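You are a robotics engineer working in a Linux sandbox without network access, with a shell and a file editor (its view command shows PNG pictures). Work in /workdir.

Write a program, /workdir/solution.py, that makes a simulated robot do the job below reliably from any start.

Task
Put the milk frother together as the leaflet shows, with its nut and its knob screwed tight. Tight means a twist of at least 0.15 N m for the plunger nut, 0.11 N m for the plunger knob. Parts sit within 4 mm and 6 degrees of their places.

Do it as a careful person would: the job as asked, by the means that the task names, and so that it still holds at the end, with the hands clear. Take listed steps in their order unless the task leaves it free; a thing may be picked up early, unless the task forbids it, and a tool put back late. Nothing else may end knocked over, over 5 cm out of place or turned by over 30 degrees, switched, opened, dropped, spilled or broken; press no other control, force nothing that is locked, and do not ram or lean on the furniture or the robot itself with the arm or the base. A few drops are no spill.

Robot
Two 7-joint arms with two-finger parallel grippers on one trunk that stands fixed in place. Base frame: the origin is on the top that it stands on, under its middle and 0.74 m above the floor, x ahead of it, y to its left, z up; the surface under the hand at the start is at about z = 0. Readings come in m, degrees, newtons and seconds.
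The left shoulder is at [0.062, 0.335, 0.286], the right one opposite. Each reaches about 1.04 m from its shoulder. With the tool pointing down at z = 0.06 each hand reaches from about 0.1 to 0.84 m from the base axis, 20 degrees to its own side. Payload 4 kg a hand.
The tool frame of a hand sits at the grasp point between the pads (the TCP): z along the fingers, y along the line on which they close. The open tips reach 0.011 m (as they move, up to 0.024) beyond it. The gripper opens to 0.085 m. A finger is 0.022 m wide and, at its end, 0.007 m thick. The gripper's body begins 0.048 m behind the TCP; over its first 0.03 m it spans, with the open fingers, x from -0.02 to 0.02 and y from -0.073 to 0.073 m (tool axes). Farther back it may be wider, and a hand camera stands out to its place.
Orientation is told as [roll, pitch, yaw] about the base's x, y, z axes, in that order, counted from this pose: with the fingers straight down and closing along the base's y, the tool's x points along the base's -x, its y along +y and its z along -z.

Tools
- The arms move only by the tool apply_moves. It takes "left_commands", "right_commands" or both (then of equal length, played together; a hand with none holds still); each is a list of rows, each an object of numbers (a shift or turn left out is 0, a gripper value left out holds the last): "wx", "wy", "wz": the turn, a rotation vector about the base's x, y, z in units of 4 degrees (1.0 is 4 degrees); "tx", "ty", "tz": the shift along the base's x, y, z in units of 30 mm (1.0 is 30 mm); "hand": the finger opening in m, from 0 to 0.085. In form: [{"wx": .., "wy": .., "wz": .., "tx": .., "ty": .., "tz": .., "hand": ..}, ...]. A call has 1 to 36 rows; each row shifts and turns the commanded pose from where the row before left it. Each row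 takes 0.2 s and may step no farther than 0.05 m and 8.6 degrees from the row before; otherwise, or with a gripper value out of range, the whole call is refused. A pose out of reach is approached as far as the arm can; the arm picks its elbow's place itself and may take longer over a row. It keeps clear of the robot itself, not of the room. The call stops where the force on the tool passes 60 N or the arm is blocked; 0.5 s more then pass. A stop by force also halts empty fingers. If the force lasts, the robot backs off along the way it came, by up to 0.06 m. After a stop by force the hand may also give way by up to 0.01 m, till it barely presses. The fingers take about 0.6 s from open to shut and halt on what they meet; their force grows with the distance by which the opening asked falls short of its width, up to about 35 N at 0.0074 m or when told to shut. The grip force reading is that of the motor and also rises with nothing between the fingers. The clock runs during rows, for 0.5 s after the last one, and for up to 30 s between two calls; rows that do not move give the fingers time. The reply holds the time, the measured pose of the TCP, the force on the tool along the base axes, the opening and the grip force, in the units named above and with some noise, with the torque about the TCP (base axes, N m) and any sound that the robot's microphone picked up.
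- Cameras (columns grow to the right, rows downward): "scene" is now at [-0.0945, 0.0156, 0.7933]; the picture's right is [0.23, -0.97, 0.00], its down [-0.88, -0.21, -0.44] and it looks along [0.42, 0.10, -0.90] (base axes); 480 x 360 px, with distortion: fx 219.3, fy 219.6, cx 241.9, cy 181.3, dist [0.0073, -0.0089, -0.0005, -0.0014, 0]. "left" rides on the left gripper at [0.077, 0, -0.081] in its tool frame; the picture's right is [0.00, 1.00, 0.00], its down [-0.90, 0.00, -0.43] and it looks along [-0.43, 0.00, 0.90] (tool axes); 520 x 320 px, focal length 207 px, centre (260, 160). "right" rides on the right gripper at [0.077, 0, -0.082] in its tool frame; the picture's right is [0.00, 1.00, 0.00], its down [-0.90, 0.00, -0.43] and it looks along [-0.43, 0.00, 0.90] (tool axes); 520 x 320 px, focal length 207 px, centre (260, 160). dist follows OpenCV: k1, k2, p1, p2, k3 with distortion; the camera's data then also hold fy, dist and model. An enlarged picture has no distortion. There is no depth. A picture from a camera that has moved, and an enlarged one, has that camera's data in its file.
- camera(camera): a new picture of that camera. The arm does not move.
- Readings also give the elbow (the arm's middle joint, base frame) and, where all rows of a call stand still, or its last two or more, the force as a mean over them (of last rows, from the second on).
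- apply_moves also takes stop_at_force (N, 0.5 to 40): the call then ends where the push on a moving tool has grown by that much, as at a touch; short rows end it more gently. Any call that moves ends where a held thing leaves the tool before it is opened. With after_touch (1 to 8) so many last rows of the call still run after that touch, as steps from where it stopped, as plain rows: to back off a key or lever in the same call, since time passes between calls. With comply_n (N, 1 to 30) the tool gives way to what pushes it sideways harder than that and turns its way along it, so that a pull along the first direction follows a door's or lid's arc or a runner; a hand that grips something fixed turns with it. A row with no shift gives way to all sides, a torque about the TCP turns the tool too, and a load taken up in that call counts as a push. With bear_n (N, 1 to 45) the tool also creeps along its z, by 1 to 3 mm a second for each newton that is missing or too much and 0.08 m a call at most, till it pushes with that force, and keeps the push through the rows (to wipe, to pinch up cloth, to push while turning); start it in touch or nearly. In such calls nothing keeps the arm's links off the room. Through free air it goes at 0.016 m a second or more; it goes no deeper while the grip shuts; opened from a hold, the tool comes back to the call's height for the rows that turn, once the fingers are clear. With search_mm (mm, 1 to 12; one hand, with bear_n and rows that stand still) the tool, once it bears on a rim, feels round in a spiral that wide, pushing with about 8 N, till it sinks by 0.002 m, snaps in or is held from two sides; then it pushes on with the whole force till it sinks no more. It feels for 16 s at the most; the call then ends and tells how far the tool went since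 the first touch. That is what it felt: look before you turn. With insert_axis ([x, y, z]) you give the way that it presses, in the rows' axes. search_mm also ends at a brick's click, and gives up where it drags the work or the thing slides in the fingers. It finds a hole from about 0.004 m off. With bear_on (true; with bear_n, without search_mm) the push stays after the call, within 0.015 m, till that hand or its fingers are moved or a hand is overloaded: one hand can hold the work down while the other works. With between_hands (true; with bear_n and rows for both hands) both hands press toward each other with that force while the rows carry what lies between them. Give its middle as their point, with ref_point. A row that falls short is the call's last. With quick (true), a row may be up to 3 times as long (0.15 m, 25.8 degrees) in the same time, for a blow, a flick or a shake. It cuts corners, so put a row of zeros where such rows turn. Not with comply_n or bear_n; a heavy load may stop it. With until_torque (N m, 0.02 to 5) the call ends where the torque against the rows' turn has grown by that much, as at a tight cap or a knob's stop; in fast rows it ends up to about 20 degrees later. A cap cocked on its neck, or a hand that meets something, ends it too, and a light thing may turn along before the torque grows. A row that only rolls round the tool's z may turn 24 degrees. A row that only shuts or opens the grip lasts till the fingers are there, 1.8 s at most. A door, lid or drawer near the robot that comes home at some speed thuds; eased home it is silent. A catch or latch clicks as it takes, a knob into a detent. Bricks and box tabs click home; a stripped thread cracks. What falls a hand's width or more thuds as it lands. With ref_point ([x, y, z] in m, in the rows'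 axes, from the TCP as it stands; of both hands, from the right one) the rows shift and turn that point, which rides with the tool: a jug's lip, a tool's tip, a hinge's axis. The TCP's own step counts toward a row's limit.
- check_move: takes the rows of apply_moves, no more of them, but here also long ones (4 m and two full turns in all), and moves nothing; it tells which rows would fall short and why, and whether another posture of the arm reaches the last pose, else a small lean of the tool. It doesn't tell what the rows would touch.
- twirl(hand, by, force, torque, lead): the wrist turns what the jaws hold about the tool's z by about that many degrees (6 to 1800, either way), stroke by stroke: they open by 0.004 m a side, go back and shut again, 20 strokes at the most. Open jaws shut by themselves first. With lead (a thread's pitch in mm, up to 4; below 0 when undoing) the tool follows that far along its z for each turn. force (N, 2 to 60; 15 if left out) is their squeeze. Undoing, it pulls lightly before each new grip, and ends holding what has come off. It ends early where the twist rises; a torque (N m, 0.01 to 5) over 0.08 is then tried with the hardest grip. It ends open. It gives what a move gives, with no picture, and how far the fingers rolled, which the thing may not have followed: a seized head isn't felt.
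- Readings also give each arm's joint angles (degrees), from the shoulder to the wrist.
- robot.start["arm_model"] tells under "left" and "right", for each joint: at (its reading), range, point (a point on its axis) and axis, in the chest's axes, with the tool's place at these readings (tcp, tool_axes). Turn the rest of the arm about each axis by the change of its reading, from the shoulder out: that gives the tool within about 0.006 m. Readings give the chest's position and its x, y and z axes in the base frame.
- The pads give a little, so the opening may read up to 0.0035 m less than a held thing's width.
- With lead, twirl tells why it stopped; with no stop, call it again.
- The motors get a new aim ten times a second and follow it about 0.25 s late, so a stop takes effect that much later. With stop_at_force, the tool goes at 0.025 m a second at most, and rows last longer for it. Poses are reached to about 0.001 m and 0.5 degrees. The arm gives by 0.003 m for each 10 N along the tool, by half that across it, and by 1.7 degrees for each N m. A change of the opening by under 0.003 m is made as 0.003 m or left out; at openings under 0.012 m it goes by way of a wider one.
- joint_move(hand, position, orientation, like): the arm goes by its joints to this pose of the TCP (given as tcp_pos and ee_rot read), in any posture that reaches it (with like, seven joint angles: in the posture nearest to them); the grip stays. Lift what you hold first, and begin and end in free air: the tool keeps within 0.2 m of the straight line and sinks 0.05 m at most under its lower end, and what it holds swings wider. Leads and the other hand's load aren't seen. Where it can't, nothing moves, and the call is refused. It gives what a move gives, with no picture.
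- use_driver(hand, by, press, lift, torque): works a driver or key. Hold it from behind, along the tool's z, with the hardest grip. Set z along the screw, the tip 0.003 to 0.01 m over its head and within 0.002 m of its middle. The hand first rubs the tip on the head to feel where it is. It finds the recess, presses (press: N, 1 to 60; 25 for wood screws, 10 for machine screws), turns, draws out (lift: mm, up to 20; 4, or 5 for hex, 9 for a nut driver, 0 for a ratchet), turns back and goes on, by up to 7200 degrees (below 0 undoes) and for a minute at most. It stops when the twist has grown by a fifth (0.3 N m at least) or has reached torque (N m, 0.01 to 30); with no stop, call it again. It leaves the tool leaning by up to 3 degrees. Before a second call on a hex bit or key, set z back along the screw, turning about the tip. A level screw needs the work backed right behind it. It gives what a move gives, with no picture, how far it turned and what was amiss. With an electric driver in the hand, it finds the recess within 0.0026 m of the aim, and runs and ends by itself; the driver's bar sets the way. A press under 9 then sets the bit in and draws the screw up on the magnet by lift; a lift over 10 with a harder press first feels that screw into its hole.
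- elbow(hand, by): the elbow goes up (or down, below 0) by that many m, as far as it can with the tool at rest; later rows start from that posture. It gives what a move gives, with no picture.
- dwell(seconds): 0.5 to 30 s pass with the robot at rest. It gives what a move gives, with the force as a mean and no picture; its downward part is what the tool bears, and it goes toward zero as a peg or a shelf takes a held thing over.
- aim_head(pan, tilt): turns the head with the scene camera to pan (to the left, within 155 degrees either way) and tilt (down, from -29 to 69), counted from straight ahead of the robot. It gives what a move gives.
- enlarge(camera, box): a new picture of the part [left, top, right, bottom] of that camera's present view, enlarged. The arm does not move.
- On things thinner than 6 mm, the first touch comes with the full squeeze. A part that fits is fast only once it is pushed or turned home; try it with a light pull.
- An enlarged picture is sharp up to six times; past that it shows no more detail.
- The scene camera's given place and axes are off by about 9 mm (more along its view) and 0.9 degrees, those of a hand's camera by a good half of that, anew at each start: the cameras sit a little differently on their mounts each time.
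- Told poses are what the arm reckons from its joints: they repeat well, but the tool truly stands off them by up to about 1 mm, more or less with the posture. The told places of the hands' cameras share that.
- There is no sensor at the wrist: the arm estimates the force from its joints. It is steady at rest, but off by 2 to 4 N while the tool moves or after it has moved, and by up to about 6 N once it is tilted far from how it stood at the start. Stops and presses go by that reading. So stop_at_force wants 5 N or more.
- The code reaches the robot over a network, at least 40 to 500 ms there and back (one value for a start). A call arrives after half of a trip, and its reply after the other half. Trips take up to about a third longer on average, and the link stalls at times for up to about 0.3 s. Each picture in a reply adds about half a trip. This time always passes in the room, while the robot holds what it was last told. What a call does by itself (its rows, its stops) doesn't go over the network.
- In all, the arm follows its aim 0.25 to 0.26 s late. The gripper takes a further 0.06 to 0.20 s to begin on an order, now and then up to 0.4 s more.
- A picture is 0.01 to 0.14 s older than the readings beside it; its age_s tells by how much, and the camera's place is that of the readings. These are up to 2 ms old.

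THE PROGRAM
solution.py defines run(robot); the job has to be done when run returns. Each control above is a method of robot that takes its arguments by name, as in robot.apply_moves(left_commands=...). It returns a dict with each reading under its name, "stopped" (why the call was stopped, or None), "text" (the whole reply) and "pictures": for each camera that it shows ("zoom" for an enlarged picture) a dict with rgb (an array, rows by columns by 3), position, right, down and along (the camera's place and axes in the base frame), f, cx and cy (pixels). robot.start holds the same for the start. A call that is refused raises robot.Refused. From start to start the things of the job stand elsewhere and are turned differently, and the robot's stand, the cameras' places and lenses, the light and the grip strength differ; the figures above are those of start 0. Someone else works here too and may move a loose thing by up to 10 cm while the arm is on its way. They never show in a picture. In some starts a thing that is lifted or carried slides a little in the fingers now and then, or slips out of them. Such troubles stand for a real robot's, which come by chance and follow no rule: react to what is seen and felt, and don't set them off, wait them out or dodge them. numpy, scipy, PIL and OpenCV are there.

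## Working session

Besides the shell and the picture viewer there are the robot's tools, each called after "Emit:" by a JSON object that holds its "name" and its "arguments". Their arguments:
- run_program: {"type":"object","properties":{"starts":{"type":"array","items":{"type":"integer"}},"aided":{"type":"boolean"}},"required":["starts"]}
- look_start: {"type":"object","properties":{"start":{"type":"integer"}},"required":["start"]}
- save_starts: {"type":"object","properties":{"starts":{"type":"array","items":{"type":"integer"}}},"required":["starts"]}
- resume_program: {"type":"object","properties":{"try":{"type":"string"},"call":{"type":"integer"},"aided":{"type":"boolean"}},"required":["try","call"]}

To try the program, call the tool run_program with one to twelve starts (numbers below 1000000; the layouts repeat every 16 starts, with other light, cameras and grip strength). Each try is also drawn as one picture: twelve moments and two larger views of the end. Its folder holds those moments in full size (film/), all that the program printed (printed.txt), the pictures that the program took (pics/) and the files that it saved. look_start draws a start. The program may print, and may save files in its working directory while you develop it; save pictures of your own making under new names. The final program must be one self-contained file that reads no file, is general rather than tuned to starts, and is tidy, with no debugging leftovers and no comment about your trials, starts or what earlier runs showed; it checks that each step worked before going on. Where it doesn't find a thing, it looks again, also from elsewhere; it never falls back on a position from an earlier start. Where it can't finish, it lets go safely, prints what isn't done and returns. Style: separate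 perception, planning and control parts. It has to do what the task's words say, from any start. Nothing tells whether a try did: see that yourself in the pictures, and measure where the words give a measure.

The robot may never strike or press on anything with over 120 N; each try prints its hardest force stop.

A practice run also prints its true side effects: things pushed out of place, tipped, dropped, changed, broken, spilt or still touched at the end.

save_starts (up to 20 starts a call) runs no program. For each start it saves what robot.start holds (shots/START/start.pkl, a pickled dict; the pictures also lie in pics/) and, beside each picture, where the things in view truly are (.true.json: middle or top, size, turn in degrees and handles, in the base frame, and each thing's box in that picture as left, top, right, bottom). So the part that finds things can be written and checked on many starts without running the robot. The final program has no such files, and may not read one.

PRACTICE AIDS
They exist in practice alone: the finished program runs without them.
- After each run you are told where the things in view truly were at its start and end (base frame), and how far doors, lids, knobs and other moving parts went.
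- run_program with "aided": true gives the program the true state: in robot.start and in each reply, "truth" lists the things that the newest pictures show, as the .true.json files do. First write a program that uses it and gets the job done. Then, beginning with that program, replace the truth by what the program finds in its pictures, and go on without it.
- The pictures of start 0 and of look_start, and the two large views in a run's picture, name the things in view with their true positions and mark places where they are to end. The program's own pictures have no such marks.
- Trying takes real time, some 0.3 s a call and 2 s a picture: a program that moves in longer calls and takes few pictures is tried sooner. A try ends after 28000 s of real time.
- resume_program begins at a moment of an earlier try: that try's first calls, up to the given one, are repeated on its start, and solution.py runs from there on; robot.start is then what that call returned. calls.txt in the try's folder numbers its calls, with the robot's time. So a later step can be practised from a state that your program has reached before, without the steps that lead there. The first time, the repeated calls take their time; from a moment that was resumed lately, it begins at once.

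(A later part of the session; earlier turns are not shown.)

```bash
cd /workdir; sed -n 1,260p src/d_planning*; cat /tmp/v5.py; cat dev/ld.py
```

```text
# ======================================================================================
# Planning
# ======================================================================================

SIDES = ('left', 'right')
FINGERTIP, OPEN_FINGERTIP = 0.024, 0.011    # beyond the TCP, with the fingers nearly shut and wide open
PAD_HALF_WIDTH = 0.011
FINGER_ROOM = 0.02          # how much wider than a part the fingers open
READY = 0.085               # how far back from a part the hand looks at it
ROD_IN_VIEW = (0.035, 0.04, 0.11)       # where, in the tool frame, no held part hides the rod's tip
WRENCH_SLOPE, WRENCH_TURN = 32.0, 25.0  # of the hand that takes the nut from the side
WRIST_END = 162.0           # strokes of the wrist go from minus this to plus this
TRAVEL_HEIGHT = 0.24
CEILING = 0.775             # shelves may hang above this
JOINT_SPEED = 17.0
IMPOSSIBLE = 500.0          # plans are costed in seconds; this much rules one out
MAST = [(0, 0, 0.02, 0.06), (0, 0, 0.06, 0.055)] + [
    (-0.125 * (z - 0.1), 0, z, 0.035) for z in np.arange(0.1, 0.85, 0.04)]


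def hand_balls(opening):
    """Balls (x, y, z, radius in the tool frame) that fill the hand and wrist."""
    y = opening / 2
    tips = [(x, s * (y + 0.005), 0.016, 0.008) for x in (-0.004, 0.004) for s in (-1, 1)]
    fingers = [(0, s * (y + out), z, radius) for s in (-1, 1)
               for out, z, radius in ((0.007, -0.002, 0.012), (0.016, -0.025, 0.017))]
    body = [(0, across, -0.062, 0.022) for across in (-0.052, -0.026, 0, 0.026, 0.052)]
    camera = [(0.078, 0, -0.092, 0.024)] + [(0.055, s, -0.15, 0.024) for s in (-0.025, 0.025)]
    wrist = [(0, 0, -z, radius) for z, radius in ((0.108, 0.042), (0.15, 0.048), (0.19, 0.048), (0.23, 0.048),
                                                  (0.27, 0.058), (0.31, 0.058))]
    return np.array(tips + fingers + body + camera + wrist)


def finger_ends(opening):
    """Points (in the tool frame) on the outer faces of the fingers, near their tips."""
    return np.array([(x, s * (opening / 2 + 0.007), FINGERTIP - back) for x in (-PAD_HALF_WIDTH, 0, PAD_HALF_WIDTH)
                     for s in (-1, 1) for back in (0, 0.004, 0.008, 0.012)])


def rolling(balls):
    """Balls that cover these at any roll of the tool."""
    rolls = pose(0 * UP, rotation(np.arange(60, 360, 60)[:, None] * UP))
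    return np.concatenate([balls, *balls_at(rolls, balls[length(balls[:, :2]) > 0.04])])


def straight_grasp(part):
    """The pose in the tool frame of a part that is held along its axis."""
    return pose((FINGERTIP - part.reach + part.grip) * UP, TOOL_DOWN)


def held_balls(part, grasp):
    """The hand's balls, and small ones on the outside of a part that has this pose in the tool frame."""
    points = [radius * heading(bearing) + height * UP
              for radius, bottom, top in part.drums for height in np.arange(bottom, top, 0.05)
              for bearing in np.arange(0, 360, 45 if radius > 0.02 else 120)]
    return np.r_[hand_balls(part.width), np.c_[carry(grasp, points), np.full(len(points), 0.002)]]


def balls_at(poses, balls):
    centres = carry(poses, balls[:, :3])
    return np.concatenate([centres, np.broadcast_to(balls[:, 3:], centres.shape[:-1] + (1,))], -1)


def gap(balls, others):
    """Least distance from each set of balls to the others."""
    row = balls.reshape(-1, 4)
    pieces = np.array_split(row, 1 + len(row) * len(others) // 500_000)
    nearest = np.concatenate([(cdist(piece[:, :3], others[:, :3]) - others[:, 3]).min(1) for piece in pieces])
    return (nearest - row[:, 3]).reshape(balls.shape[:-1]).min(-1)


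def shortfall(room, wanted, least=0.0):
    """The cost of having less room than is wanted."""
    share = np.clip((wanted - room) / (wanted - least), 0, None)
    return 20 * share ** 2 + IMPOSSIBLE * (share > 1)


class Chain:
    """The kinematics of one arm."""

    def __init__(self, start, side):
        model = start['arm_model'][side]
        chest = pose(start['chest position'], np.array(start['chest axes']).T)
        self.at, self.limits = np.array(model['at']), np.array(model['range'])
        self.points = carry(chest, model['point'])
        self.axes = unit(model['axis']) @ chest[:3, :3].T
        self.tool = chest @ pose(model['tcp'], np.array(model['tool_axes']).T)
        self.foot = self.points[0] * FLAT
        self.column = np.array([(*self.foot[:2], z, 0.055) for z in np.linspace(0.03, self.points[1, 2], 7)])

    def forward(self, joints):
        """Tool poses, joint places and joint axes for these joint angles."""
        spins = rotation((joints - self.at)[..., None] * self.axes)
        steps = pose(self.points - (spins @ self.points[..., None])[..., 0], spins)
        link, points, directions = np.eye(4), [], []
        for index in range(7):
            link = link @ steps[..., index, :, :]
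            points.append(link[..., :3, :3] @ self.points[index] + origin(link))
            directions.append(link[..., :3, :3] @ self.axes[index])
        return link @ self.tool, np.stack(points, -2), np.stack(directions, -2)

    def inverse(self, targets, joints, rounds, moving=1.0):
        """The least change of the moving joints that reaches the targets, and whether it does."""
        for _ in range(rounds):
            tools, points, directions = self.forward(joints)
            miss = np.concatenate([origin(targets) - origin(tools),
                                   0.3 * np.radians(turn_between(tools, targets))], -1)
            sweep = np.cross(directions, origin(tools)[..., None, :] - points)
            effect = np.swapaxes(np.concatenate([sweep, 0.3 * directions], -1), -1, -2) * moving
            back = np.swapaxes(effect, -1, -2)
            step = (back @ np.linalg.solve(effect @ back + 1e-4 * np.eye(6), miss[..., None]))[..., 0]
            joints = joints + np.degrees(step) / np.maximum(1, 2 * np.abs(step).max(-1, keepdims=True))
        return joints, length(miss) < 0.002

    def postures(self, targets, swivels, present):
        """Postures that reach the targets, elbow up or like the present one, each with its target's index."""
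        wrists = origin(backed(targets, 0.31)) - self.foot
        bearings = np.degrees(np.arctan2(wrists[:, 1], wrists[:, 0])) * self.axes[0, 2]
        seeds = np.array([(-swivel, 20, swivel, 100, 0, bend, roll)
                          for swivel in swivels for bend in (60, -50) for roll in (-90, 90)], float)
        index = np.repeat(np.arange(len(targets)), len(seeds))
        joints = np.tile(seeds, (len(targets), 1))
        joints[:, 0] += bearings[index]
        if abs(present[2]) > 20:
            index, joints = np.r_[index, :len(targets)], np.r_[joints, [present] * len(targets)]
        joints, reached = self.inverse(targets[index], joints, 20, np.array([1, 1, 0, 1, 1, 1, 1]))
        joints = (joints + 180) % 360 - 180
        good = reached & (self.slack(joints) > 0) & (np.abs(joints[:, 0]) < 150)
        _, first = np.unique(np.c_[index, np.round(joints / 5)][good], axis=0, return_index=True)
        return joints[good][first], index[good][first]

    def follow(self, routes, joints):
        """The postures that the arm goes through along each route, and whether it gets through."""
        path, through = [], True
        for stage in range(routes.shape[-3]):
            joints, reached = self.inverse(routes[..., stage, :, :], joints, 3)
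            path.append(joints)
            through = through & reached
        return np.stack(path, -2), through

    def legs(self, start, end):
        """Postures on the even way to another, so close that the tool strays and sinks little between them."""
        path = np.linspace(start, end, 21)
        points = origin(self.forward(path)[0])
        stray = cdist(points, np.linspace(points[0], points[-1], 21)).min(1).max()
        if stray < 0.16 and points[:, 2].min() > points[[0, -1], 2].min() - 0.035:
            return []
        middle = path[5 + np.argmax(np.minimum(np.abs(path[5:16, 5]), 25) - np.abs(np.linspace(-1, 1, 11)))]
        return [*self.legs(start, middle), middle, *self.legs(middle, end)]

    def wrist(self, joints):
        """The last joint's angle, counted about the tool's z."""
        return joints[..., 6] * np.sign(dot(self.axes[6], self.tool[:3, 2]))

    def strokes(self, tool, joints):
        """The postures that the arm goes through as its wrist turns a downward tool from end to end."""
        joints = self.inverse(tool, joints, 10)[0]
        turns = np.linspace(0, self.wrist(joints) + np.array([-WRIST_END, WRIST_END]), 20).T
        return self.follow(turned(tool, turns[..., None] * UP, origin(tool)), np.stack([joints] * 2))[0].reshape(-1, 7)

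    def slack(self, joints):
        """Degrees left to the nearest joint limit, straight elbow or straight wrist."""
        limits = np.minimum(joints - self.limits[:, 0], self.limits[:, 1] - joints).min(-1)
        return np.minimum(limits, np.minimum(joints[..., 3] - 12, np.abs(joints[..., 5]) - 8))

    def balls(self, joints, hand):
        """Balls that fill the hand, the forearm and the upper arm."""
        tools, points, _ = self.forward(joints)
        shoulder, elbow, wrist = points[..., 1, :], points[..., 3, :], points[..., 5, :]
        links = [end + share * (elbow - end) for end in (wrist, shoulder) for share in np.linspace(0.15, 1, 6)]
        links = np.stack(links, -2)
        links = np.concatenate([links, np.full(links.shape[:-1] + (1,), 0.055)], -1)
        return np.concatenate([balls_at(tools, hand), links], -2)


class Scene:
    """What is known of the table: the loose things, the board and the big things at the back."""

    def __init__(self):
        self.things = {}
        self.board = self.backdrop = self.walls = None

    def lay_out(self, board, backdrop, robot):
        """No wall stands between the bare stretches of the table and the robot's balls."""
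        self.board, self.backdrop = board, backdrop
        beside = robot[:, None, :3] + (robot[:, None, 3:] + 0.06) * heading(np.arange(0, 360, 45))
        self.walls = ConvexHull(np.r_[backdrop.bare, beside.reshape(-1, 3)][:, :2]).equations

    def ground(self, points):
        return BOARD_TOP * (self.board.outside(points) < 0)

    def room_to_things(self, balls, ignore=()):
        points, room = balls[..., :3], np.ones(balls.shape[:-1])
        for name, place in self.things.items():
            if name in ignore:
                continue
            drums = [(0, *drum) for drum in PARTS[name].drums] + [HANDLE] * (name == JUG)
            local = (points - origin(place)) @ place[:3, :3]
            for offset, radius, bottom, top in drums:
                excess = np.stack([np.hypot(local[..., 0] - offset, local[..., 1]) - radius,
                                   np.abs(local[..., 2] - (bottom + top) / 2) - (top - bottom) / 2], -1)
                room = np.minimum(room, outside_box(excess))
        return (room - balls[..., 3]).min(-1)

    def room_to_backdrop(self, balls):
        """The leaflet, and whatever else hides much of the table, is taken to lean back from its foot."""
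        height = balls[..., 2]
        room = np.maximum(0.49 * height - 0.87 * self.backdrop.depth(balls), height - 0.28)
        return (room - 1.4 * balls[..., 3]).min(-1)

    def room_to_walls(self, balls):
        return -(balls[..., :2] @ self.walls[:, :2].T + self.walls[:, 2] + balls[..., 3:]).max((-1, -2))

    def risk(self, balls, ignore=()):
        """The cost of passing through these sets of balls, one path for each leading index."""
        bulk = balls[..., balls.reshape(-1, *balls.shape[-2:])[0, :, 3] > 0.01, :]
        cost = shortfall(self.room_to_things(balls, ignore).min(-1), 0.02, -0.002)
        cost += shortfall((bulk[..., 2] - bulk[..., 3] - self.ground(bulk[..., :3])).min((-1, -2)), 0.008, -0.004)
        cost += shortfall(CEILING - (bulk[..., 2] + bulk[..., 3]).max((-1, -2)), 0.012)
        cost += shortfall(self.room_to_backdrop(bulk).min(-1), 0.03, -0.015)
        cost += shortfall(gap(balls, np.array(MAST)).min(-1), 0.03, -0.005)
        return cost + shortfall(self.room_to_walls(bulk).min(-1), 0.055, 0.02)


def spun_round(tools, pivots, step=15):
    """Tool poses at every turn about the vertical through their pivots, along a new first axis."""
    turns = np.arange(0, 360, step)[:, None] * UP
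    return turned(tools, turns.reshape(-1, *(1,) * (tools.ndim - 2), 3), pivots)


def aimed(tools, point, spot):
    """Tool poses shifted so that the point lies at that spot of the tool's frame."""
    return shifted(tools, point - carry(tools, [spot])[..., 0, :])


def raised(tools, name=None):
    """Tool poses lifted to where the hand, with that part in it, passes over everything."""
    height = TRAVEL_HEIGHT + 0.07 * (name in (PLUNGER, LOADED))
    return shifted(tools, np.maximum(height - origin(tools)[..., 2:], 0) * UP)


def total_cost(plans):
    return sum(plan.cost for plan in plans)


def grasps(part, place, floor):
    """Tool poses that take a part across its axis, and their costs. The rows differ in how far aside the pads are."""
    axis = place[:3, 2]
    level = np.cross(UP, axis) if abs(axis[2]) < 0.9999 else np.array([0.0, 1.0, 0.0])
    facing = axes(-axis, np.cross(axis, level))
    spin, lean = (grid.ravel() for grid in np.meshgrid(np.arange(0, 360, 15), np.arange(-180, 180, 5)))
    frames = facing @ rotation(spin[:, None] * UP) @ rotation(lean[:, None] * [0, 1, 0])
    x, y, z = np.moveaxis(frames, -1, 0)
    lean = np.minimum(np.abs(lean), 180 - np.abs(lean)) if part.reversible else np.abs(lean)

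    # A slanted pad takes the part nearer to its low corner, which stays off the floor or the disc.
    centre = origin(place) + part.grip * axis
    normal, depth = (axis, part.grip - part.disc) if part.disc else (UP, centre[2] - floor - 0.0005)
    slant, dodge = x @ normal, np.array([[0], [-0.006], [0.006]]) * (part.radius < 0.014)
    aside = np.clip(0.012 * slant + dodge, -0.006, 0.006)
exec(open('/workdir/dev/ld.py').read())
import os
S={}
for f in sorted(glob.glob('/workdir/shots/*/pics/000_scene.png')): S[int(f.split('/')[3])]=(os.path.dirname(f),'000_scene')
for f in sorted(glob.glob('/workdir/runs/0[34]*/pics/000_scene.png')):
    d=os.path.dirname(f); z=sorted(glob.glob(d+'/*_zoom.png'))
    if z: S[int(f.split('start')[1].split('/')[0])]=(d,os.path.basename(z[0])[:-4])
def load(d,n):
    p=json.load(open(f'{d}/{n}.json')); p['rgb']=cv2.imread(f'{d}/{n}.png')[:,:,::-1]; return p
R={}
for k,(d,n) in sorted(S.items()):
    v=View(load(d,n),cast=colour_cast(load(d,'000_scene'))); b=Board(v); bd=Backdrop(v,b)
    loc=(bd.bare-origin(b.place))@b.place[:3,:2]
    R.setdefault(k%16,[]).append((k,loc[:,1].max(),loc[:,0].min(),loc[:,0].max(),loc[:,1].min()))
for L,r in sorted(R.items()):
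    r=np.array(r); print(L,'back',np.round(r[:,1]*100).astype(int),'left',np.round(r[:,2]*100).astype(int),'right',np.round(r[:,3]*100).astype(int))
import glob,pickle,sys,time
exec(''.join(open(f).read() for f in sorted(glob.glob('/workdir/src/[a-g]*.py')))+open('/workdir/dev/stub.py').read())
def recs(pattern='02[14]*'):
    for f in sorted(glob.glob(f'/workdir/runs/{pattern}/rec.pkl')): yield f.split('/')[-2],pickle.load(open(f,'rb'))
def truth_of(r):
    sc=Scene(); use_truth(sc,list(r['truth'].values())); return sc
def sheet(ims,n,out='/workdir/dev/m.png',sc=1):
    ims=[cv2.resize(i,None,fx=sc,fy=sc,interpolation=cv2.INTER_AREA) if sc!=1 else i for i in ims]
    h=max(i.shape[0] for i in ims); w=max(i.shape[1] for i in ims)
    ims=[np.pad(i,((0,h-i.shape[0]),(0,w-i.shape[1]),(0,0))) for i in ims]
    while len(ims)%n: ims.append(ims[0]*0)
    cv2.imwrite(out,np.vstack([np.hstack(ims[i:i+n]) for i in range(0,len(ims),n)]))
def bgr(v,text=''):
    im=np.ascontiguousarray(v.rgb[:,:,::-1]).clip(0,255).astype(np.uint8); cv2.putText(im,text,(3,14),0,.45,(0,255,255),1); return im
def dots(im,px,c=(255,0,255),r=1):
    for p in np.reshape(px,(-1,2)):
        if np.abs(p).max()<5000: cv2.circle(im,(int(round(p[0]*16)),int(round(p[1]*16))),int(r*16),c,-1,cv2.LINE_AA,4)
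def mounts(name,rec):
    import os
    f=f'/tmp/mount_{name}.pkl'
    if os.path.exists(f): return pickle.load(open(f,'rb'))
    M={}
    for side in('left','right'):
        cal=[r for r in rec if r['tag']=='cal' and r['cam']==side]
        if len(cal)<5: continue
        views=[View(r['picture']) for r in cal]; jug=truth_of(cal[0]).things[JUG]; tp=origin(jug)
        mid=[v.slide(sightings(v,JUG,table_grid(tp,.09))[0][1],.115) for v in views]
        m,c,sh=fit_rim(views,mid,np.repeat([5,.6],3)); M[side]=m
        views=[View(r['picture'],m) for r in cal]
        print(name,side,(origin(m)*1e3).round(1),((c-tp)*1e3).round(1),round(sh,2),[int((handle_bearing(v,c-.105*UP)-np.degrees(np.arctan2(jug[1,0],jug[0,0]))+180)%360-180) for v in [views]])
    pickle.dump(M,open(f,'wb')); return M
import json,re
def pic(run,n,name='zoom'):
    b=f'/workdir/runs/{run}/pics/%03d_{name}'%n; d=json.load(open(b+'.json')); d['rgb']=cv2.imread(b+'.png')[:,:,::-1]
    return d
def first_truth(run):
    T={}
    for l in open(f'/workdir/runs/{run}/trace.txt'):
        m=re.search(r'\* truth (.*?) (\[.*?\]) (\S+) (\[.*\])',l)
        if m and m.group(1) not in T: T[m.group(1)]=dict(name=m.group(1),centre=eval(m.group(2)),yaw=float(m.group(3)),size=eval(m.group(4)))
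    return T
def zoom(run,call):
    calls=[int(l.split()[0]) for l in open(f'/workdir/runs/{run}/calls.txt') if l.split()[-1]=='enlarge']
    pics=sorted(int(f.split('/')[-1].split('_')[0]) for f in glob.glob(f'/workdir/runs/{run}/pics/*_zoom.json'))
    return pic(run,pics[calls.index(call)])
def trace(run): return open(f'/workdir/runs/{run}/trace.txt').read().split('\n')
def vec(s): return np.array(s.split(),float)/1000
_M={}
SEAT=pose([.077,0,-.081],axes(np.array([-.43,0,.9]),np.array([0,1.,0])))
def tview(run,call,side=None,errors=np.zeros(9)):
    p=zoom(run,call); return View(p,errors,origin(View(p).told@np.linalg.inv(SEAT)))
def mounts_of(run):
    "the hand cameras' mounts, worked out again from the calibration pictures"
    if run not in _M:
        calls=[int(l.split()[0]) for l in open(f'/workdir/runs/{run}/calls.txt') if l.split()[-1]=='enlarge']; M={}; side=None
        for l in trace(run):
            m=re.search(r'> calibrate (\w+)',l)
            if m: side=m.group(1)
            m=re.search(r' calibrated .* errors (\[.*?\])',l)
            if m: M[side]=np.array(eval(m.group(1)))
            m=re.search(r'^ *(\d+) .* rim \[(.*?)\] share',l)
            if m and side and int(run[:3])<34:
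                k=calls.index(int(m.group(1))); views=[tview(run,c,side) for c in calls[k-(5 if int(run[:3])>32 else 4):k+1]]; rim=vec(m.group(2))
                mids=[([v.slide(s,rim[2]) for _,s in sightings(v,JUG_TOP,table_grid(rim,.05))]+[rim])[0] for v in views]
                M[side]=camera_errors(views,mids)[0]; side=None
        _M[run]=M
    return _M[run]
def seen(run,call):
    "the view of that call, with its mount; the side is taken from the last trace line that names one"
    side=None
    for l in trace(run):
        if l[:4].strip().isdigit() and int(l[:4])>=call: break
        m=re.search(r'> (?:see_\w+|inspect|nut_gap) (left|right)',l)
        if m: side=m.group(1)
    return tview(run,call,side,mounts_of(run)[side])
```

```bash
cd /workdir; ls runs | tail -15; grep -n -i "knob" runs/040_start308/trace.txt | tail -70 | cut -c1-200 | head -70
```

```text
037_start310
037_start311
038_start308
040_start308
040_start310
040_start312
040_start313
040_start314
040_start315
040_start316
040_start317
040_start318
040_start319
040_start320
040_start321
1727: 760 1142.7                leads {'jug': [(1.0, [316, 150])], 'knob': [(0.51, [359, -89]), (0.37, [132, -82])]}
1728: 760 1142.7           start reach the knob Plan(right 64 [ 74.  26.   0. 100.  35.  79.  46.])
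1733: 763 1148.7                leads {'jug': [(1.0, [316, 150])], 'knob': [(0.37, [132, -82]), (0.35, [142, -34])]}
1735: 764 1148.7                leads {'jug': [(1.0, [316, 150])], 'knob': [(0.53, [360, -90]), (0.37, [132, -82])]}
1737: 765 1148.7                leads {'jug': [(1.0, [316, 150])], 'knob': [(0.53, [360, -90]), (0.37, [132, -82])]}
1739: 766 1148.7                leads {'jug': [(1.0, [316, 150])], 'knob': [(0.51, [359, -89]), (0.37, [132, -82])]}
1740: 766 1148.7           start reach the knob Plan(right 64 [ 74.  26.   0. 100.  35.  79.  46.])
1745: 769 1154.4                leads {'jug': [(1.0, [316, 150])], 'knob': [(0.37, [132, -82]), (0.35, [142, -34])]}
1747: 770 1154.4                leads {'jug': [(1.0, [316, 150])], 'knob': [(0.52, [360, -90]), (0.37, [132, -82])]}
1749: 771 1154.4                leads {'jug': [(1.0, [316, 150])], 'knob': [(0.52, [360, -90]), (0.37, [132, -82])]}
1751: 772 1154.4                leads {'jug': [(1.0, [316, 150])], 'knob': [(0.53, [359, -89]), (0.37, [132, -82])]}
1752: 772 1154.4           start reach the knob Plan(right 64 [ 74.  26.   0. 100.  35.  79.  46.])
1757: 775 1160.4                leads {'jug': [(1.0, [316, 150])], 'knob': [(0.37, [132, -82]), (0.35, [142, -34])]}
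1759: 776 1160.4                leads {'jug': [(1.0, [316, 150])], 'knob': [(0.52, [360, -90]), (0.37, [132, -82])]}
1761: 777 1160.4                leads {'jug': [(1.0, [316, 150])], 'knob': [(0.52, [360, -90]), (0.37, [132, -82])]}
1763: 778 1160.4                leads {'jug': [(1.0, [316, 150])], 'knob': [(0.5, [359, -89]), (0.37, [132, -82])]}
1764: 778 1160.4           start reach the knob Plan(right 64 [ 74.  26.   0. 100.  35.  79.  46.])
1769: 781 1166.5                leads {'jug': [(1.0, [316, 150])], 'knob': [(0.37, [132, -82]), (0.35, [142, -34])]}
1770: 781 1166.5           TROUBLE no way was found to take the knob
1771: 781 1166.5         TROUBLE no way was found to take the knob
1772: 781 1166.5       TROUBLE no way was found to take the knob
1773: 781 1166.5     TROUBLE no way was found to take the knob
1782: 783 1171.3   > screw_knob
1783: 783 1171.3     > fit knob .
1784: 783 1171.3       > pick knob (left, right)
1785: 783 1171.3         > approach knob (left, right)
1787: 784 1171.3                leads {'jug': [(1.0, [316, 150])], 'knob': [(0.49, [360, -88]), (0.37, [132, -82])]}
1789: 785 1171.3                leads {'jug': [(1.0, [316, 150])], 'knob': [(0.49, [360, -88]), (0.37, [132, -82])]}
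1791: 786 1171.3                leads {'jug': [(1.0, [316, 150])], 'knob': [(0.54, [359, -89]), (0.37, [132, -82])]}
1792: 786 1171.3           start reach the knob Plan(right 64 [ 74.  26.   0. 100.  35.  79.  46.])
1796: 789 1179.1                leads {'jug': [(1.0, [316, 150])], 'knob': [(0.37, [132, -82]), (0.35, [142, -34])]}
1798: 790 1179.1                leads {'jug': [(1.0, [316, 150])], 'knob': [(0.5, [360, -90]), (0.37, [132, -82])]}
1800: 791 1179.1                leads {'jug': [(1.0, [316, 150])], 'knob': [(0.5, [360, -90]), (0.37, [132, -82])]}
1802: 792 1179.1                leads {'jug': [(1.0, [316, 150])], 'knob': [(0.53, [359, -89]), (0.37, [132, -82])]}
1803: 792 1179.1           start reach the knob Plan(right 64 [ 74.  26.   0. 100.  35.  79.  46.])
1808: 795 1185.4                leads {'jug': [(1.0, [316, 150])], 'knob': [(0.37, [132, -82]), (0.35, [142, -34])]}
1810: 796 1185.4                leads {'jug': [(1.0, [316, 150])], 'knob': [(0.52, [360, -90]), (0.37, [132, -82])]}
1812: 797 1185.4                leads {'jug': [(1.0, [316, 150])], 'knob': [(0.52, [360, -90]), (0.37, [132, -82])]}
1814: 798 1185.4                leads {'jug': [(1.0, [316, 150])], 'knob': [(0.52, [359, -89]), (0.37, [132, -82])]}
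1815: 798 1185.4           start reach the knob Plan(right 64 [ 74.  26.   0. 100.  35.  79.  46.])
1820: 801 1191.5                leads {'jug': [(1.0, [316, 150])], 'knob': [(0.37, [132, -82]), (0.35, [142, -34])]}
1822: 802 1191.5                leads {'jug': [(1.0, [316, 150])], 'knob': [(0.5, [360, -90]), (0.37, [132, -82])]}
1824: 803 1191.5                leads {'jug': [(1.0, [316, 150])], 'knob': [(0.5, [360, -90]), (0.37, [132, -82])]}
1826: 804 1191.5                leads {'jug': [(1.0, [316, 150])], 'knob': [(0.55, [359, -89]), (0.37, [132, -82])]}
1827: 804 1191.5           start reach the knob Plan(right 64 [ 74.  26.   0. 100.  35.  79.  46.])
1832: 807 1197.8                leads {'jug': [(1.0, [316, 150])], 'knob': [(0.37, [132, -82]), (0.35, [142, -34])]}
1834: 808 1197.8                leads {'jug': [(1.0, [316, 150])], 'knob': [(0.51, [360, -90]), (0.37, [132, -82])]}
1836: 809 1197.8                leads {'jug': [(1.0, [316, 150])], 'knob': [(0.51, [360, -90]), (0.37, [132, -82])]}
1838: 810 1197.8                leads {'jug': [(1.0, [316, 150])], 'knob': [(0.53, [359, -89]), (0.37, [132, -82])]}
1839: 810 1197.8           start reach the knob Plan(right 64 [ 74.  26.   0. 100.  35.  79.  46.])
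1844: 813 1204.5                leads {'jug': [(1.0, [316, 150])], 'knob': [(0.37, [132, -82]), (0.35, [142, -34])]}
1846: 814 1204.5                leads {'jug': [(1.0, [316, 150])], 'knob': [(0.53, [360, -90]), (0.37, [132, -82])]}
1848: 815 1204.5                leads {'jug': [(1.0, [316, 150])], 'knob': [(0.53, [360, -90]), (0.37, [132, -82])]}
1850: 816 1204.5                leads {'jug': [(1.0, [316, 150])], 'knob': [(0.52, [359, -89]), (0.37, [132, -82])]}
1851: 816 1204.5           start reach the knob Plan(right 64 [ 74.  26.   0. 100.  35.  79.  46.])
1856: 819 1210.5                leads {'jug': [(1.0, [316, 150])], 'knob': [(0.37, [132, -82]), (0.35, [142, -34])]}
1858: 820 1210.5                leads {'jug': [(1.0, [316, 150])], 'knob': [(0.54, [360, -90]), (0.37, [132, -82])]}
1860: 821 1210.5                leads {'jug': [(1.0, [316, 150])], 'knob': [(0.54, [360, -90]), (0.37, [132, -82])]}
1862: 822 1210.5                leads {'jug': [(1.0, [316, 150])], 'knob': [(0.51, [359, -89]), (0.37, [132, -82])]}
1863: 822 1210.5           start reach the knob Plan(right 64 [ 74.  26.   0. 100.  35.  79.  46.])
1868: 825 1216.6                leads {'jug': [(1.0, [316, 150])], 'knob': [(0.37, [132, -82]), (0.35, [142, -34])]}
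1870: 826 1216.6                leads {'jug': [(1.0, [316, 150])], 'knob': [(0.5, [360, -90]), (0.37, [132, -82])]}
1872: 827 1216.6                leads {'jug': [(1.0, [316, 150])], 'knob': [(0.5, [360, -90]), (0.37, [132, -82])]}
1874: 828 1216.6                leads {'jug': [(1.0, [316, 150])], 'knob': [(0.54, [359, -89]), (0.37, [132, -82])]}
1875: 828 1216.6           start reach the knob Plan(right 64 [ 74.  26.   0. 100.  35.  79.  46.])
1880: 831 1222.7                leads {'jug': [(1.0, [316, 150])], 'knob': [(0.37, [132, -82]), (0.35, [142, -34])]}
1881: 831 1222.7           TROUBLE no way was found to take the knob
1882: 831 1222.7         TROUBLE no way was found to take the knob
1883: 831 1222.7       TROUBLE no way was found to take the knob
1884: 831 1222.7     TROUBLE no way was found to take the knob
```

```bash
cd /workdir; grep -n -i "knob" runs/040_start310/trace.txt | cut -c1-180 | sed -n 1,80p; cat dev/trace.py
```

```text
10:   1    2.0             * truth plunger knob [0.194, -0.094, 0.013] -97.0 [0.03, 0.03, 0.026]
17:   4    3.3            leads {'jug': [(0.44, [249, 162]), (0.14, [263, 32])], 'plunger': [(0.52, [319, 262]), (0.06, [291, 248])], 'coarse sieve': [(1.0, [353, 370]), (0.12, [34
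19:   5    3.3            leads {'jug': [(0.44, [249, 162]), (0.38, [249, 162])], 'plunger': [(0.52, [319, 262]), (0.26, [319, 262])], 'coarse sieve': [(1.0, [353, 370]), (0.5, [35
21:   6    3.3            leads {'jug': [(0.45, [249, 162]), (0.22, [249, 162])], 'plunger': [(0.52, [319, 262]), (0.26, [319, 262])], 'coarse sieve': [(1.0, [353, 370]), (0.5, [35
30:  10   22.2            leads {'jug': [(0.43, [249, 170]), (0.22, [249, 162])], 'plunger': [(0.52, [319, 270]), (0.26, [319, 262])], 'coarse sieve': [(1.0, [353, 370]), (0.5, [35
52:  27   56.8            leads {'jug': [(0.5, [252, 172]), (0.3, [246, 168])], 'plunger': [(0.52, [319, 270]), (0.26, [319, 262])], 'coarse sieve': [(1.0, [353, 370]), (0.5, [353,
78:  44   85.9              leads {'jug': [(1.0, [253, 172])], 'plunger': [(0.51, [319, 272]), (0.26, [319, 270])], 'coarse sieve': [(0.5, [353, 370]), (0.3, [353, 380])], 'spacer'
132:  64  122.8              leads {'jug': [(1.0, [252, 173])], 'coarse sieve': [(0.33, [352, 371]), (0.25, [353, 370])], 'spacer': [(1.0, [234, 451]), (1.0, [231, 450])], 'fine si
134:  65  122.8              leads {'jug': [(1.0, [252, 173])], 'coarse sieve': [(0.33, [351, 371]), (0.16, [352, 371])], 'spacer': [(1.0, [233, 451]), (0.5, [234, 451])], 'fine si
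136:  66  122.8              leads {'jug': [(1.0, [252, 173])], 'coarse sieve': [(0.33, [351, 371]), (0.16, [352, 371])], 'spacer': [(1.0, [233, 451]), (0.5, [234, 451])], 'fine si
142:  68  130.2                  leads {'jug': [(1.0, [252, 173])], 'coarse sieve': [(0.97, [354, 383]), (0.17, [351, 371])], 'spacer': [(1.0, [236, 465]), (0.5, [233, 451])], 'fin
148:  71  135.4              leads {'jug': [(1.0, [252, 173])], 'coarse sieve': [(0.98, [354, 381]), (0.49, [354, 383])], 'spacer': [(1.0, [236, 467]), (0.5, [236, 465])], 'fine si
216:  96  184.3              leads {'jug': [(1.0, [252, 172])], 'spacer': [(1.0, [236, 467]), (0.5, [236, 467])], 'fine sieve': [(1.0, [182, 389]), (0.5, [182, 389])], 'nut': [(0.9
226: 102  198.7              leads {'jug': [(1.0, [252, 172])], 'spacer': [(0.95, [235, 468]), (0.5, [235, 466])], 'fine sieve': [(0.96, [185, 386]), (0.5, [182, 389])], 'nut': [(0
374: 159  297.7              leads {'jug': [(1.0, [252, 172])], 'fine sieve': [(0.99, [183, 388]), (0.48, [185, 386])], 'nut': [(0.98, [239, -1]), (0.49, [240, -1])], 'lid': [(0.94
455: 189  354.6              leads {'jug': [(1.0, [253, 173])], 'nut': [(0.96, [243, 10]), (0.49, [239, -1])], 'lid': [(0.95, [315, 44]), (0.47, [309, 33])], 'knob': [(0.34, [195, 
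578: 232  449.1            leads {'jug': [(1.0, [252, 173])], 'lid': [(0.96, [316, 44]), (0.48, [315, 44])], 'knob': [(0.52, [196, -94]), (0.3, [24, 66])], 'plunger with its sieves
812: 373  764.1              leads {'jug': [(1.0, [252, 173])], 'lid': [(0.48, [316, 44]), (0.25, [312, 42])], 'knob': [(0.41, [196, -92]), (0.3, [24, 66])], 'plunger with its siev
895: 394  802.8              leads {'jug': [(1.0, [253, 172])], 'lid': [(0.92, [308, 33]), (0.24, [316, 44])], 'knob': [(0.41, [196, -92]), (0.3, [280, 407])]}
897: 395  802.8              leads {'jug': [(1.0, [253, 172])], 'lid': [(0.92, [308, 33]), (0.24, [316, 44])], 'knob': [(0.41, [196, -92]), (0.3, [24, 66])]}
899: 396  802.8              leads {'jug': [(1.0, [253, 172])], 'lid': [(0.94, [308, 33]), (0.46, [308, 33])], 'knob': [(0.41, [196, -92]), (0.3, [280, 409])]}
904: 399  811.2              leads {'jug': [(1.0, [253, 172])], 'lid': [(0.95, [316, 43]), (0.47, [308, 33])], 'knob': [(0.36, [200, -89]), (0.3, [280, 409])]}
964: 423  851.2 > attempt screw the knob on tight .
965: 423  851.2   > screw_knob
966: 423  851.2     > fit knob .
967: 423  851.2       > pick knob (left, right)
968: 423  851.2         > approach knob (left, right)
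970: 424  851.2                leads {'jug': [(1.0, [253, 172])], 'knob': [(0.36, [200, -89]), (0.29, [279, 410])]}
972: 425  851.2                leads {'jug': [(1.0, [253, 172])], 'knob': [(0.36, [200, -89]), (0.28, [233, 410])]}
974: 426  851.2                leads {'jug': [(1.0, [253, 172])], 'knob': [(0.36, [200, -89]), (0.28, [233, 410])]}
975: 426  851.2           > check_lead knob
980: 428  858.3                    leads {'jug': [(1.0, [253, 172])], 'knob': [(0.45, [196, -91]), (0.28, [233, 410])]}
982: 428  858.3             > inspect right knob
983: 429  858.3                 lying knob [195.6 -93.2   0. ] tilt 0.0 score 0.35 truth centre [0.194, -0.094, 0.013] yaw -97.0
984: 429  858.3                 lying knob [195.6 -93.2   0. ] tilt 0.0 score 0.35 truth centre [0.194, -0.094, 0.013] yaw -97.0
985: 429  858.3                 lying knob [195.6 -93.2   0. ] tilt 0.0 score 0.35 truth centre [0.194, -0.094, 0.013] yaw -97.0
986: 429  858.3               > doubt knob
992: 431  867.3                  leads {'jug': [(1.0, [253, 172])], 'knob': [(0.28, [233, 410]), (0.28, [279, 408])]}
994: 431  867.3           > check_lead knob
999: 433  874.2                    leads {'jug': [(1.0, [253, 172])], 'knob': [(0.31, [288, 429]), (0.25, [260, -75])]}
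1001: 433  874.2             > inspect left knob
1002: 434  874.2                 lying knob [286.1 411.8  26.4] tilt 97.5 score 0.18 truth centre [0.194, -0.094, 0.013] yaw -97.0
1003: 434  874.2                 lying knob [286.5 429.2  10. ] tilt 0.0 score 0.10 truth centre [0.194, -0.094, 0.013] yaw -97.0
1004: 434  874.2                 lying knob [286.3 427.2  10. ] tilt 0.0 score 0.13 truth centre [0.194, -0.094, 0.013] yaw -97.0
1005: 434  874.2               > doubt knob
1011: 436  883.3                  leads {'jug': [(1.0, [253, 172])], 'knob': [(0.28, [263, -74]), (0.24, [98, 283])]}
1013: 436  883.3           > check_lead knob
1019: 438  885.6                    leads {'jug': [(1.0, [253, 172])], 'knob': [(0.26, [263, -74]), (0.24, [98, 283])]}
1021: 438  885.6             > inspect right knob
1022: 439  885.6                 lying knob [265.9 -69.   10. ] tilt 0.0 score 0.11 truth centre [0.194, -0.094, 0.013] yaw -97.0
1023: 439  885.6                 lying knob [286.  -94.1  10. ] tilt 0.0 score 0.09 truth centre [0.194, -0.094, 0.013] yaw -97.0
1024: 439  885.6                 lying knob [260.3 -73.5  10. ] tilt 0.0 score 0.09 truth centre [0.194, -0.094, 0.013] yaw -97.0
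1025: 439  885.6               > doubt knob
1032: 441  893.1                  leads {'jug': [(1.0, [253, 172])], 'knob': [(0.24, [193, 432]), (0.23, [34, 61])]}
1034: 441  893.1           > check_lead knob
1039: 443  896.1                    leads {'jug': [(1.0, [253, 172])], 'knob': [(0.24, [188, 431]), (0.23, [34, 61])]}
1041: 443  896.1             > inspect left knob
1042: 444  896.1                 lying knob [192.2 431.1  10. ] tilt 0.0 score 0.09 truth centre [0.194, -0.094, 0.013] yaw -97.0
1043: 444  896.1                 lying knob [182.8 453.3  10. ] tilt 0.0 score 0.09 truth centre [0.194, -0.094, 0.013] yaw -97.0
1044: 444  896.1                 lying knob [192.3 430.2   0. ] tilt 0.0 score 0.10 truth centre [0.194, -0.094, 0.013] yaw -97.0
1045: 444  896.1               > doubt knob
1054: 447  907.8                  leads {'jug': [(1.0, [253, 172])], 'knob': [(0.23, [453, -54]), (0.22, [-20, -83])]}
1056: 447  907.8           > check_lead knob
1061: 449  912.1                    leads {'jug': [(1.0, [253, 172])], 'knob': [(0.22, [-20, -83]), (0.22, [316, 433])]}
1063: 449  912.1             > inspect right knob
1064: 450  912.1                 lying knob [-24.1 -64.3   0. ] tilt 0.0 score 0.17 truth centre [0.194, -0.094, 0.013] yaw -97.0
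1065: 450  912.1                 lying knob [   4.1 -132.8   24.8] tilt 90.0 score 0.30 truth centre [0.194, -0.094, 0.013] yaw -97.0
1066: 450  912.1                 lying knob [  2.9 -79.7  16.3] tilt 44.8 score 0.14 truth centre [0.194, -0.094, 0.013] yaw -97.0
1067: 450  912.1               > doubt knob
1073: 452  924.1                  leads {'jug': [(1.0, [253, 172])], 'knob': [(0.22, [29, 93]), (0.22, [316, 433])]}
1075: 452  924.1           > check_lead knob
1080: 454  927.4                    leads {'jug': [(1.0, [253, 172])], 'knob': [(0.23, [-70, 50]), (0.22, [24, 78])]}
1082: 454  927.4             > inspect right knob
1083: 455  927.4                 lying knob [-70.8  34.7  13.7] tilt 84.4 score 0.29 truth centre [0.194, -0.094, 0.013] yaw -97.0
1084: 455  927.4                 lying knob [-50.5  40.1  12.1] tilt 77.4 score 0.24 truth centre [0.194, -0.094, 0.013] yaw -97.0
1085: 455  927.4                 lying knob [-63.3  34.5  22.8] tilt 79.8 score 0.25 truth centre [0.194, -0.094, 0.013] yaw -97.0
1086: 455  927.4               > doubt knob
1092: 457  939.3                  leads {'jug': [(1.0, [253, 172])], 'knob': [(0.27, [235, 437]), (0.26, [23, 379])]}
1094: 457  939.3           > check_lead knob
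1099: 459  943.3                    leads {'jug': [(1.0, [253, 172])], 'knob': [(0.26, [23, 379]), (0.22, [246, 432])]}


# ---- development trace (never part of the final program)
import time as _time, traceback as _tb, pickle as _pickle
np.set_printoptions(precision=4, suppress=True, linewidth=200)
_TN = {'frother jug': JUG, 'plunger': PLUNGER, 'coarse sieve': COARSE, 'fine sieve': FINE, 'sieve spacer': SPACER,
       'frother lid': LID, 'plunger nut': NUT, 'plunger knob': KNOB}
_S = dict(n=0, t=0.0, depth=0, truth={}, f=None, pics=[], link=None, seen=set())


def _log(*a):
    if _S['f'] is None:
        _S['f'] = open('trace.txt', 'w')
    print('%4d %6.1f ' % (_S['n'], _S['t']) + '  ' * _S['depth'] + ' '.join(str(x) for x in a), file=_S['f'], flush=True)


def _pose(T):
    return '%s tilt %.1f' % ((origin(T) * 1000).round(1), angle(T[:3, 2], UP))


def _brief(x):
    if isinstance(x, View):
        return '.'
    if isinstance(x, np.ndarray):
        return _pose(x) if x.shape == (4, 4) else str((x * 1000).round(1)) if x.shape == (3,) else 'array%s' % (x.shape,)
    if isinstance(x, (float, np.floating)):
        return '%.4g' % x
    if isinstance(x, (tuple, list)):
        return '(' + ', '.join(_brief(y) for y in x) + ')'
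    if isinstance(x, Arm):
        return x.side
    if isinstance(x, Part):
        return 'rod end' if x is ROD_END else x.name
    if isinstance(x, Plan):
        return 'Plan(%s %.0f %s%s)' % (x.side, x.cost, x.joints.round(), '' if x.via is None else ' via')
    if isinstance(x, (str, bool, int, np.bool_)) or x is None:
        return str(x)
    return '.'


_call = Link.call


def _traced_call(self, control, **k):
    r = _call(self, control, **k)
    _S['n'] += 1
    _S['t'] = r.get('time', _S['t'])
    _S['link'] = self
    tr = r.get('truth')
    if tr:
        for t in (tr['things'] if isinstance(tr, dict) else tr):
            if 'yaw' not in t or 'centre' not in t:
                continue
            old = _S['truth'].get(t['name'])
            _S['truth'][t['name']] = t
            if old is None or length(np.array(old['centre']) - t['centre']) > 0.0015 or abs(old['yaw'] - t['yaw']) > 1.5:
                _log('      * truth', t['name'], t['centre'], t['yaw'], t['size'])
    if r.get('stopped') or r.get('sound') or 'sound' in r.get('text', '').lower():
        side = next((s for s in SIDES if s + '_commands' in k), k.get('hand', 'left'))
        _log('   ! stopped:', r.get('stopped'), '| z %.4f' % r[side + '_tcp_pos'][2], 'F', r[side + '_wrist_force'],
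             [l for l in r['text'].split('\n') if 'sound' in l.lower()])
    return r


Link.call = _traced_call


def _wrap(cls, name, quiet=False):
    f = getattr(cls, name)

    def g(self, *a, **k):
        if not quiet:
            _log('>', name, *[_brief(x) for x in a])
        _S['depth'] += 1
        t0 = _time.process_time()
        try:
            r = f(self, *a, **k)
        except Trouble as e:
            _log('TROUBLE', e)
            raise
        finally:
            _S['depth'] -= 1
        if isinstance(self, Arm):
            _log('.', name, self.side, *[_brief(x) for x in a[-1:]], '->', _brief(r), '| at', _pose(self.pose), 'open %.4f' % self.opening,
                 'grip', self.reading('grip_force'), 'F', self.reading('wrist_force'), 'Tz', self.reading('torque')[2], 'q', self.joints.round())
        elif r is not None or quiet:
            _log('<', name, *([_brief(x) for x in a] if quiet else []), '->', _brief(r), 'cpu %.1f' % (_time.process_time() - t0))
        return r
    setattr(cls, name, g)


for _n in [n for n in vars(Job) if not n.startswith('_') and n not in ('steps', 'well_held', 'best_pick', 'grip_nut') and callable(getattr(Job, n))]:
    _wrap(Job, _n)
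for _n in [n for n in vars(Lookout) if n.startswith(('see_', 'inspect', 'visit', 'lose', 'check_lead', 'calibrate', 'doubt', 'survey', 'glance', 'nut_gap', 'in_place', 'peer'))]:
    _wrap(Lookout, _n)
for _n in ('go', 'touch', 'swing', 'grip', 'spin', 'upthrust', 'twist'):
    _wrap(Arm, _n, True)
for _n in ('rest', 'workplace'):
    _wrap(Planner, _n, True)
_start = Rig.start


def _traced_start(self, plan, task):
    _log('start', task, _brief(plan))
    return _start(self, plan, task)


Rig.start = _traced_start
_glance = Lookout.glance


def _traced_glance(self, *a):
    _glance(self, *a)
    _log('     leads', {n: [(round(float(s), 2), (m[:2] * 1000).round().astype(int).tolist()) for s, m in sorted(l, key=lambda x: -x[0])[:2]]
                        for n, l in self.leads.items()})


Lookout.glance = _traced_glance


def _overlay(view, part, place, score, hidden=None):
    im = np.ascontiguousarray(view.rgb[:, :, ::-1]).clip(0, 255).astype(np.uint8)
    points, _, seen = outline(part, place, view.eye)
    if hidden is not None:
        seen = seen & ~hidden(points)
    for p in view.project(points[seen]):
        if np.abs(p).max() < 5000:
            cv2.circle(im, (int(p[0] * 16), int(p[1] * 16)), 16, (255, 0, 255), -1, cv2.LINE_AA, 4)
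    cv2.putText(im, '%d %s %.2f' % (_S['n'], _brief(part), score), (3, 18), 0, .6, (0, 255, 255), 1)
    k = 0
    while (_S['n'], k) in _S['seen']:
        k += 1
    _S['seen'].add((_S['n'], k))
    _S.setdefault('ims', []).append(cv2.resize(im, (390, 240), interpolation=cv2.INTER_AREA))


def _true(name):
    t = next((t for n, t in _S['truth'].items() if _TN.get(n) == name), None)
    return 'truth centre %s yaw %s' % (t['centre'], t['yaw']) if t else ''


_lying, _held, _standing, _rim = lying_place, held_place, standing_place, rim_circle
_errors = camera_errors


def lying_place(view, name, middle, known):
    place, score = _lying(view, name, middle, known)
    _log('  lying', name, _pose(place), 'score %.2f' % score, _true(name))
    _overlay(view, PARTS[name], place, score)
    return place, score


def held_place(view, part, place, tool, opening):
    found, score = _held(view, part, place, tool, opening)
    _log('  held', _brief(part), _pose(found), 'in tool', _pose(np.linalg.inv(tool) @ found), 'moved',
         ((origin(found) - origin(place)) * 1000).round(1), 'score %.2f' % score, _true(_brief(part)))
    _overlay(view, part, found, score, behind_fingers(tool, opening, view.eye))
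    return found, score


def standing_place(views, part, foot, across, along, hidden=None):
    found, score = _standing(views, part, foot, across, along, hidden)
    _log('  standing', _brief(part), _brief(found), 'moved', _brief(found - foot), 'score %.2f' % score,
         _true(PLUNGER if part is ROD_END else _brief(part)))
    for view in views:
        _overlay(view, part, upright(found), score, hidden)
    return found, score


def rim_circle(view, near):
    rim, radius, share = _rim(view, near)
    _log('  rim', _brief(rim), 'share %.2f' % share, 'r %.4f' % radius, _true(JUG))
    return rim, radius, share


def camera_errors(views, middles):
    errors, rim, share = _errors(views, middles)
    _log('  calibrated', _brief(rim), 'share %.2f' % share, 'errors', errors.round(3).tolist(), _true(JUG))
    return errors, rim, share


_toppled = Lookout.see_toppled


def _traced_toppled(self, view, grid):
    r = _toppled(self, view, grid)
    if r:
        _log('  toppled', _pose(self.scene.things[PLUNGER]), _true(PLUNGER))
        _overlay(view, TOPPLED, self.scene.things[PLUNGER], 1)
    return r


Lookout.see_toppled = _traced_toppled
_run = run


def run(robot):
    try:
        _run(robot)
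    except Exception:
        _log(_tb.format_exc())
        print(_tb.format_exc()[-900:])
    ims = _S.get('ims', [])
    for first in range(0, len(ims), 20):
        page = ims[first:first + 20]
        page += [page[0] * 0] * (-len(page) % 4)
        cv2.imwrite('fits%d.jpg' % (first // 20), np.vstack([np.hstack(page[i:i + 4]) for i in range(0, len(page), 4)]))
    print('calls', _S['n'], 'time', _S['t'], 'cpu %.0f' % _time.process_time(), 'MB', __import__('resource').getrusage(0).ru_maxrss >> 10)
```

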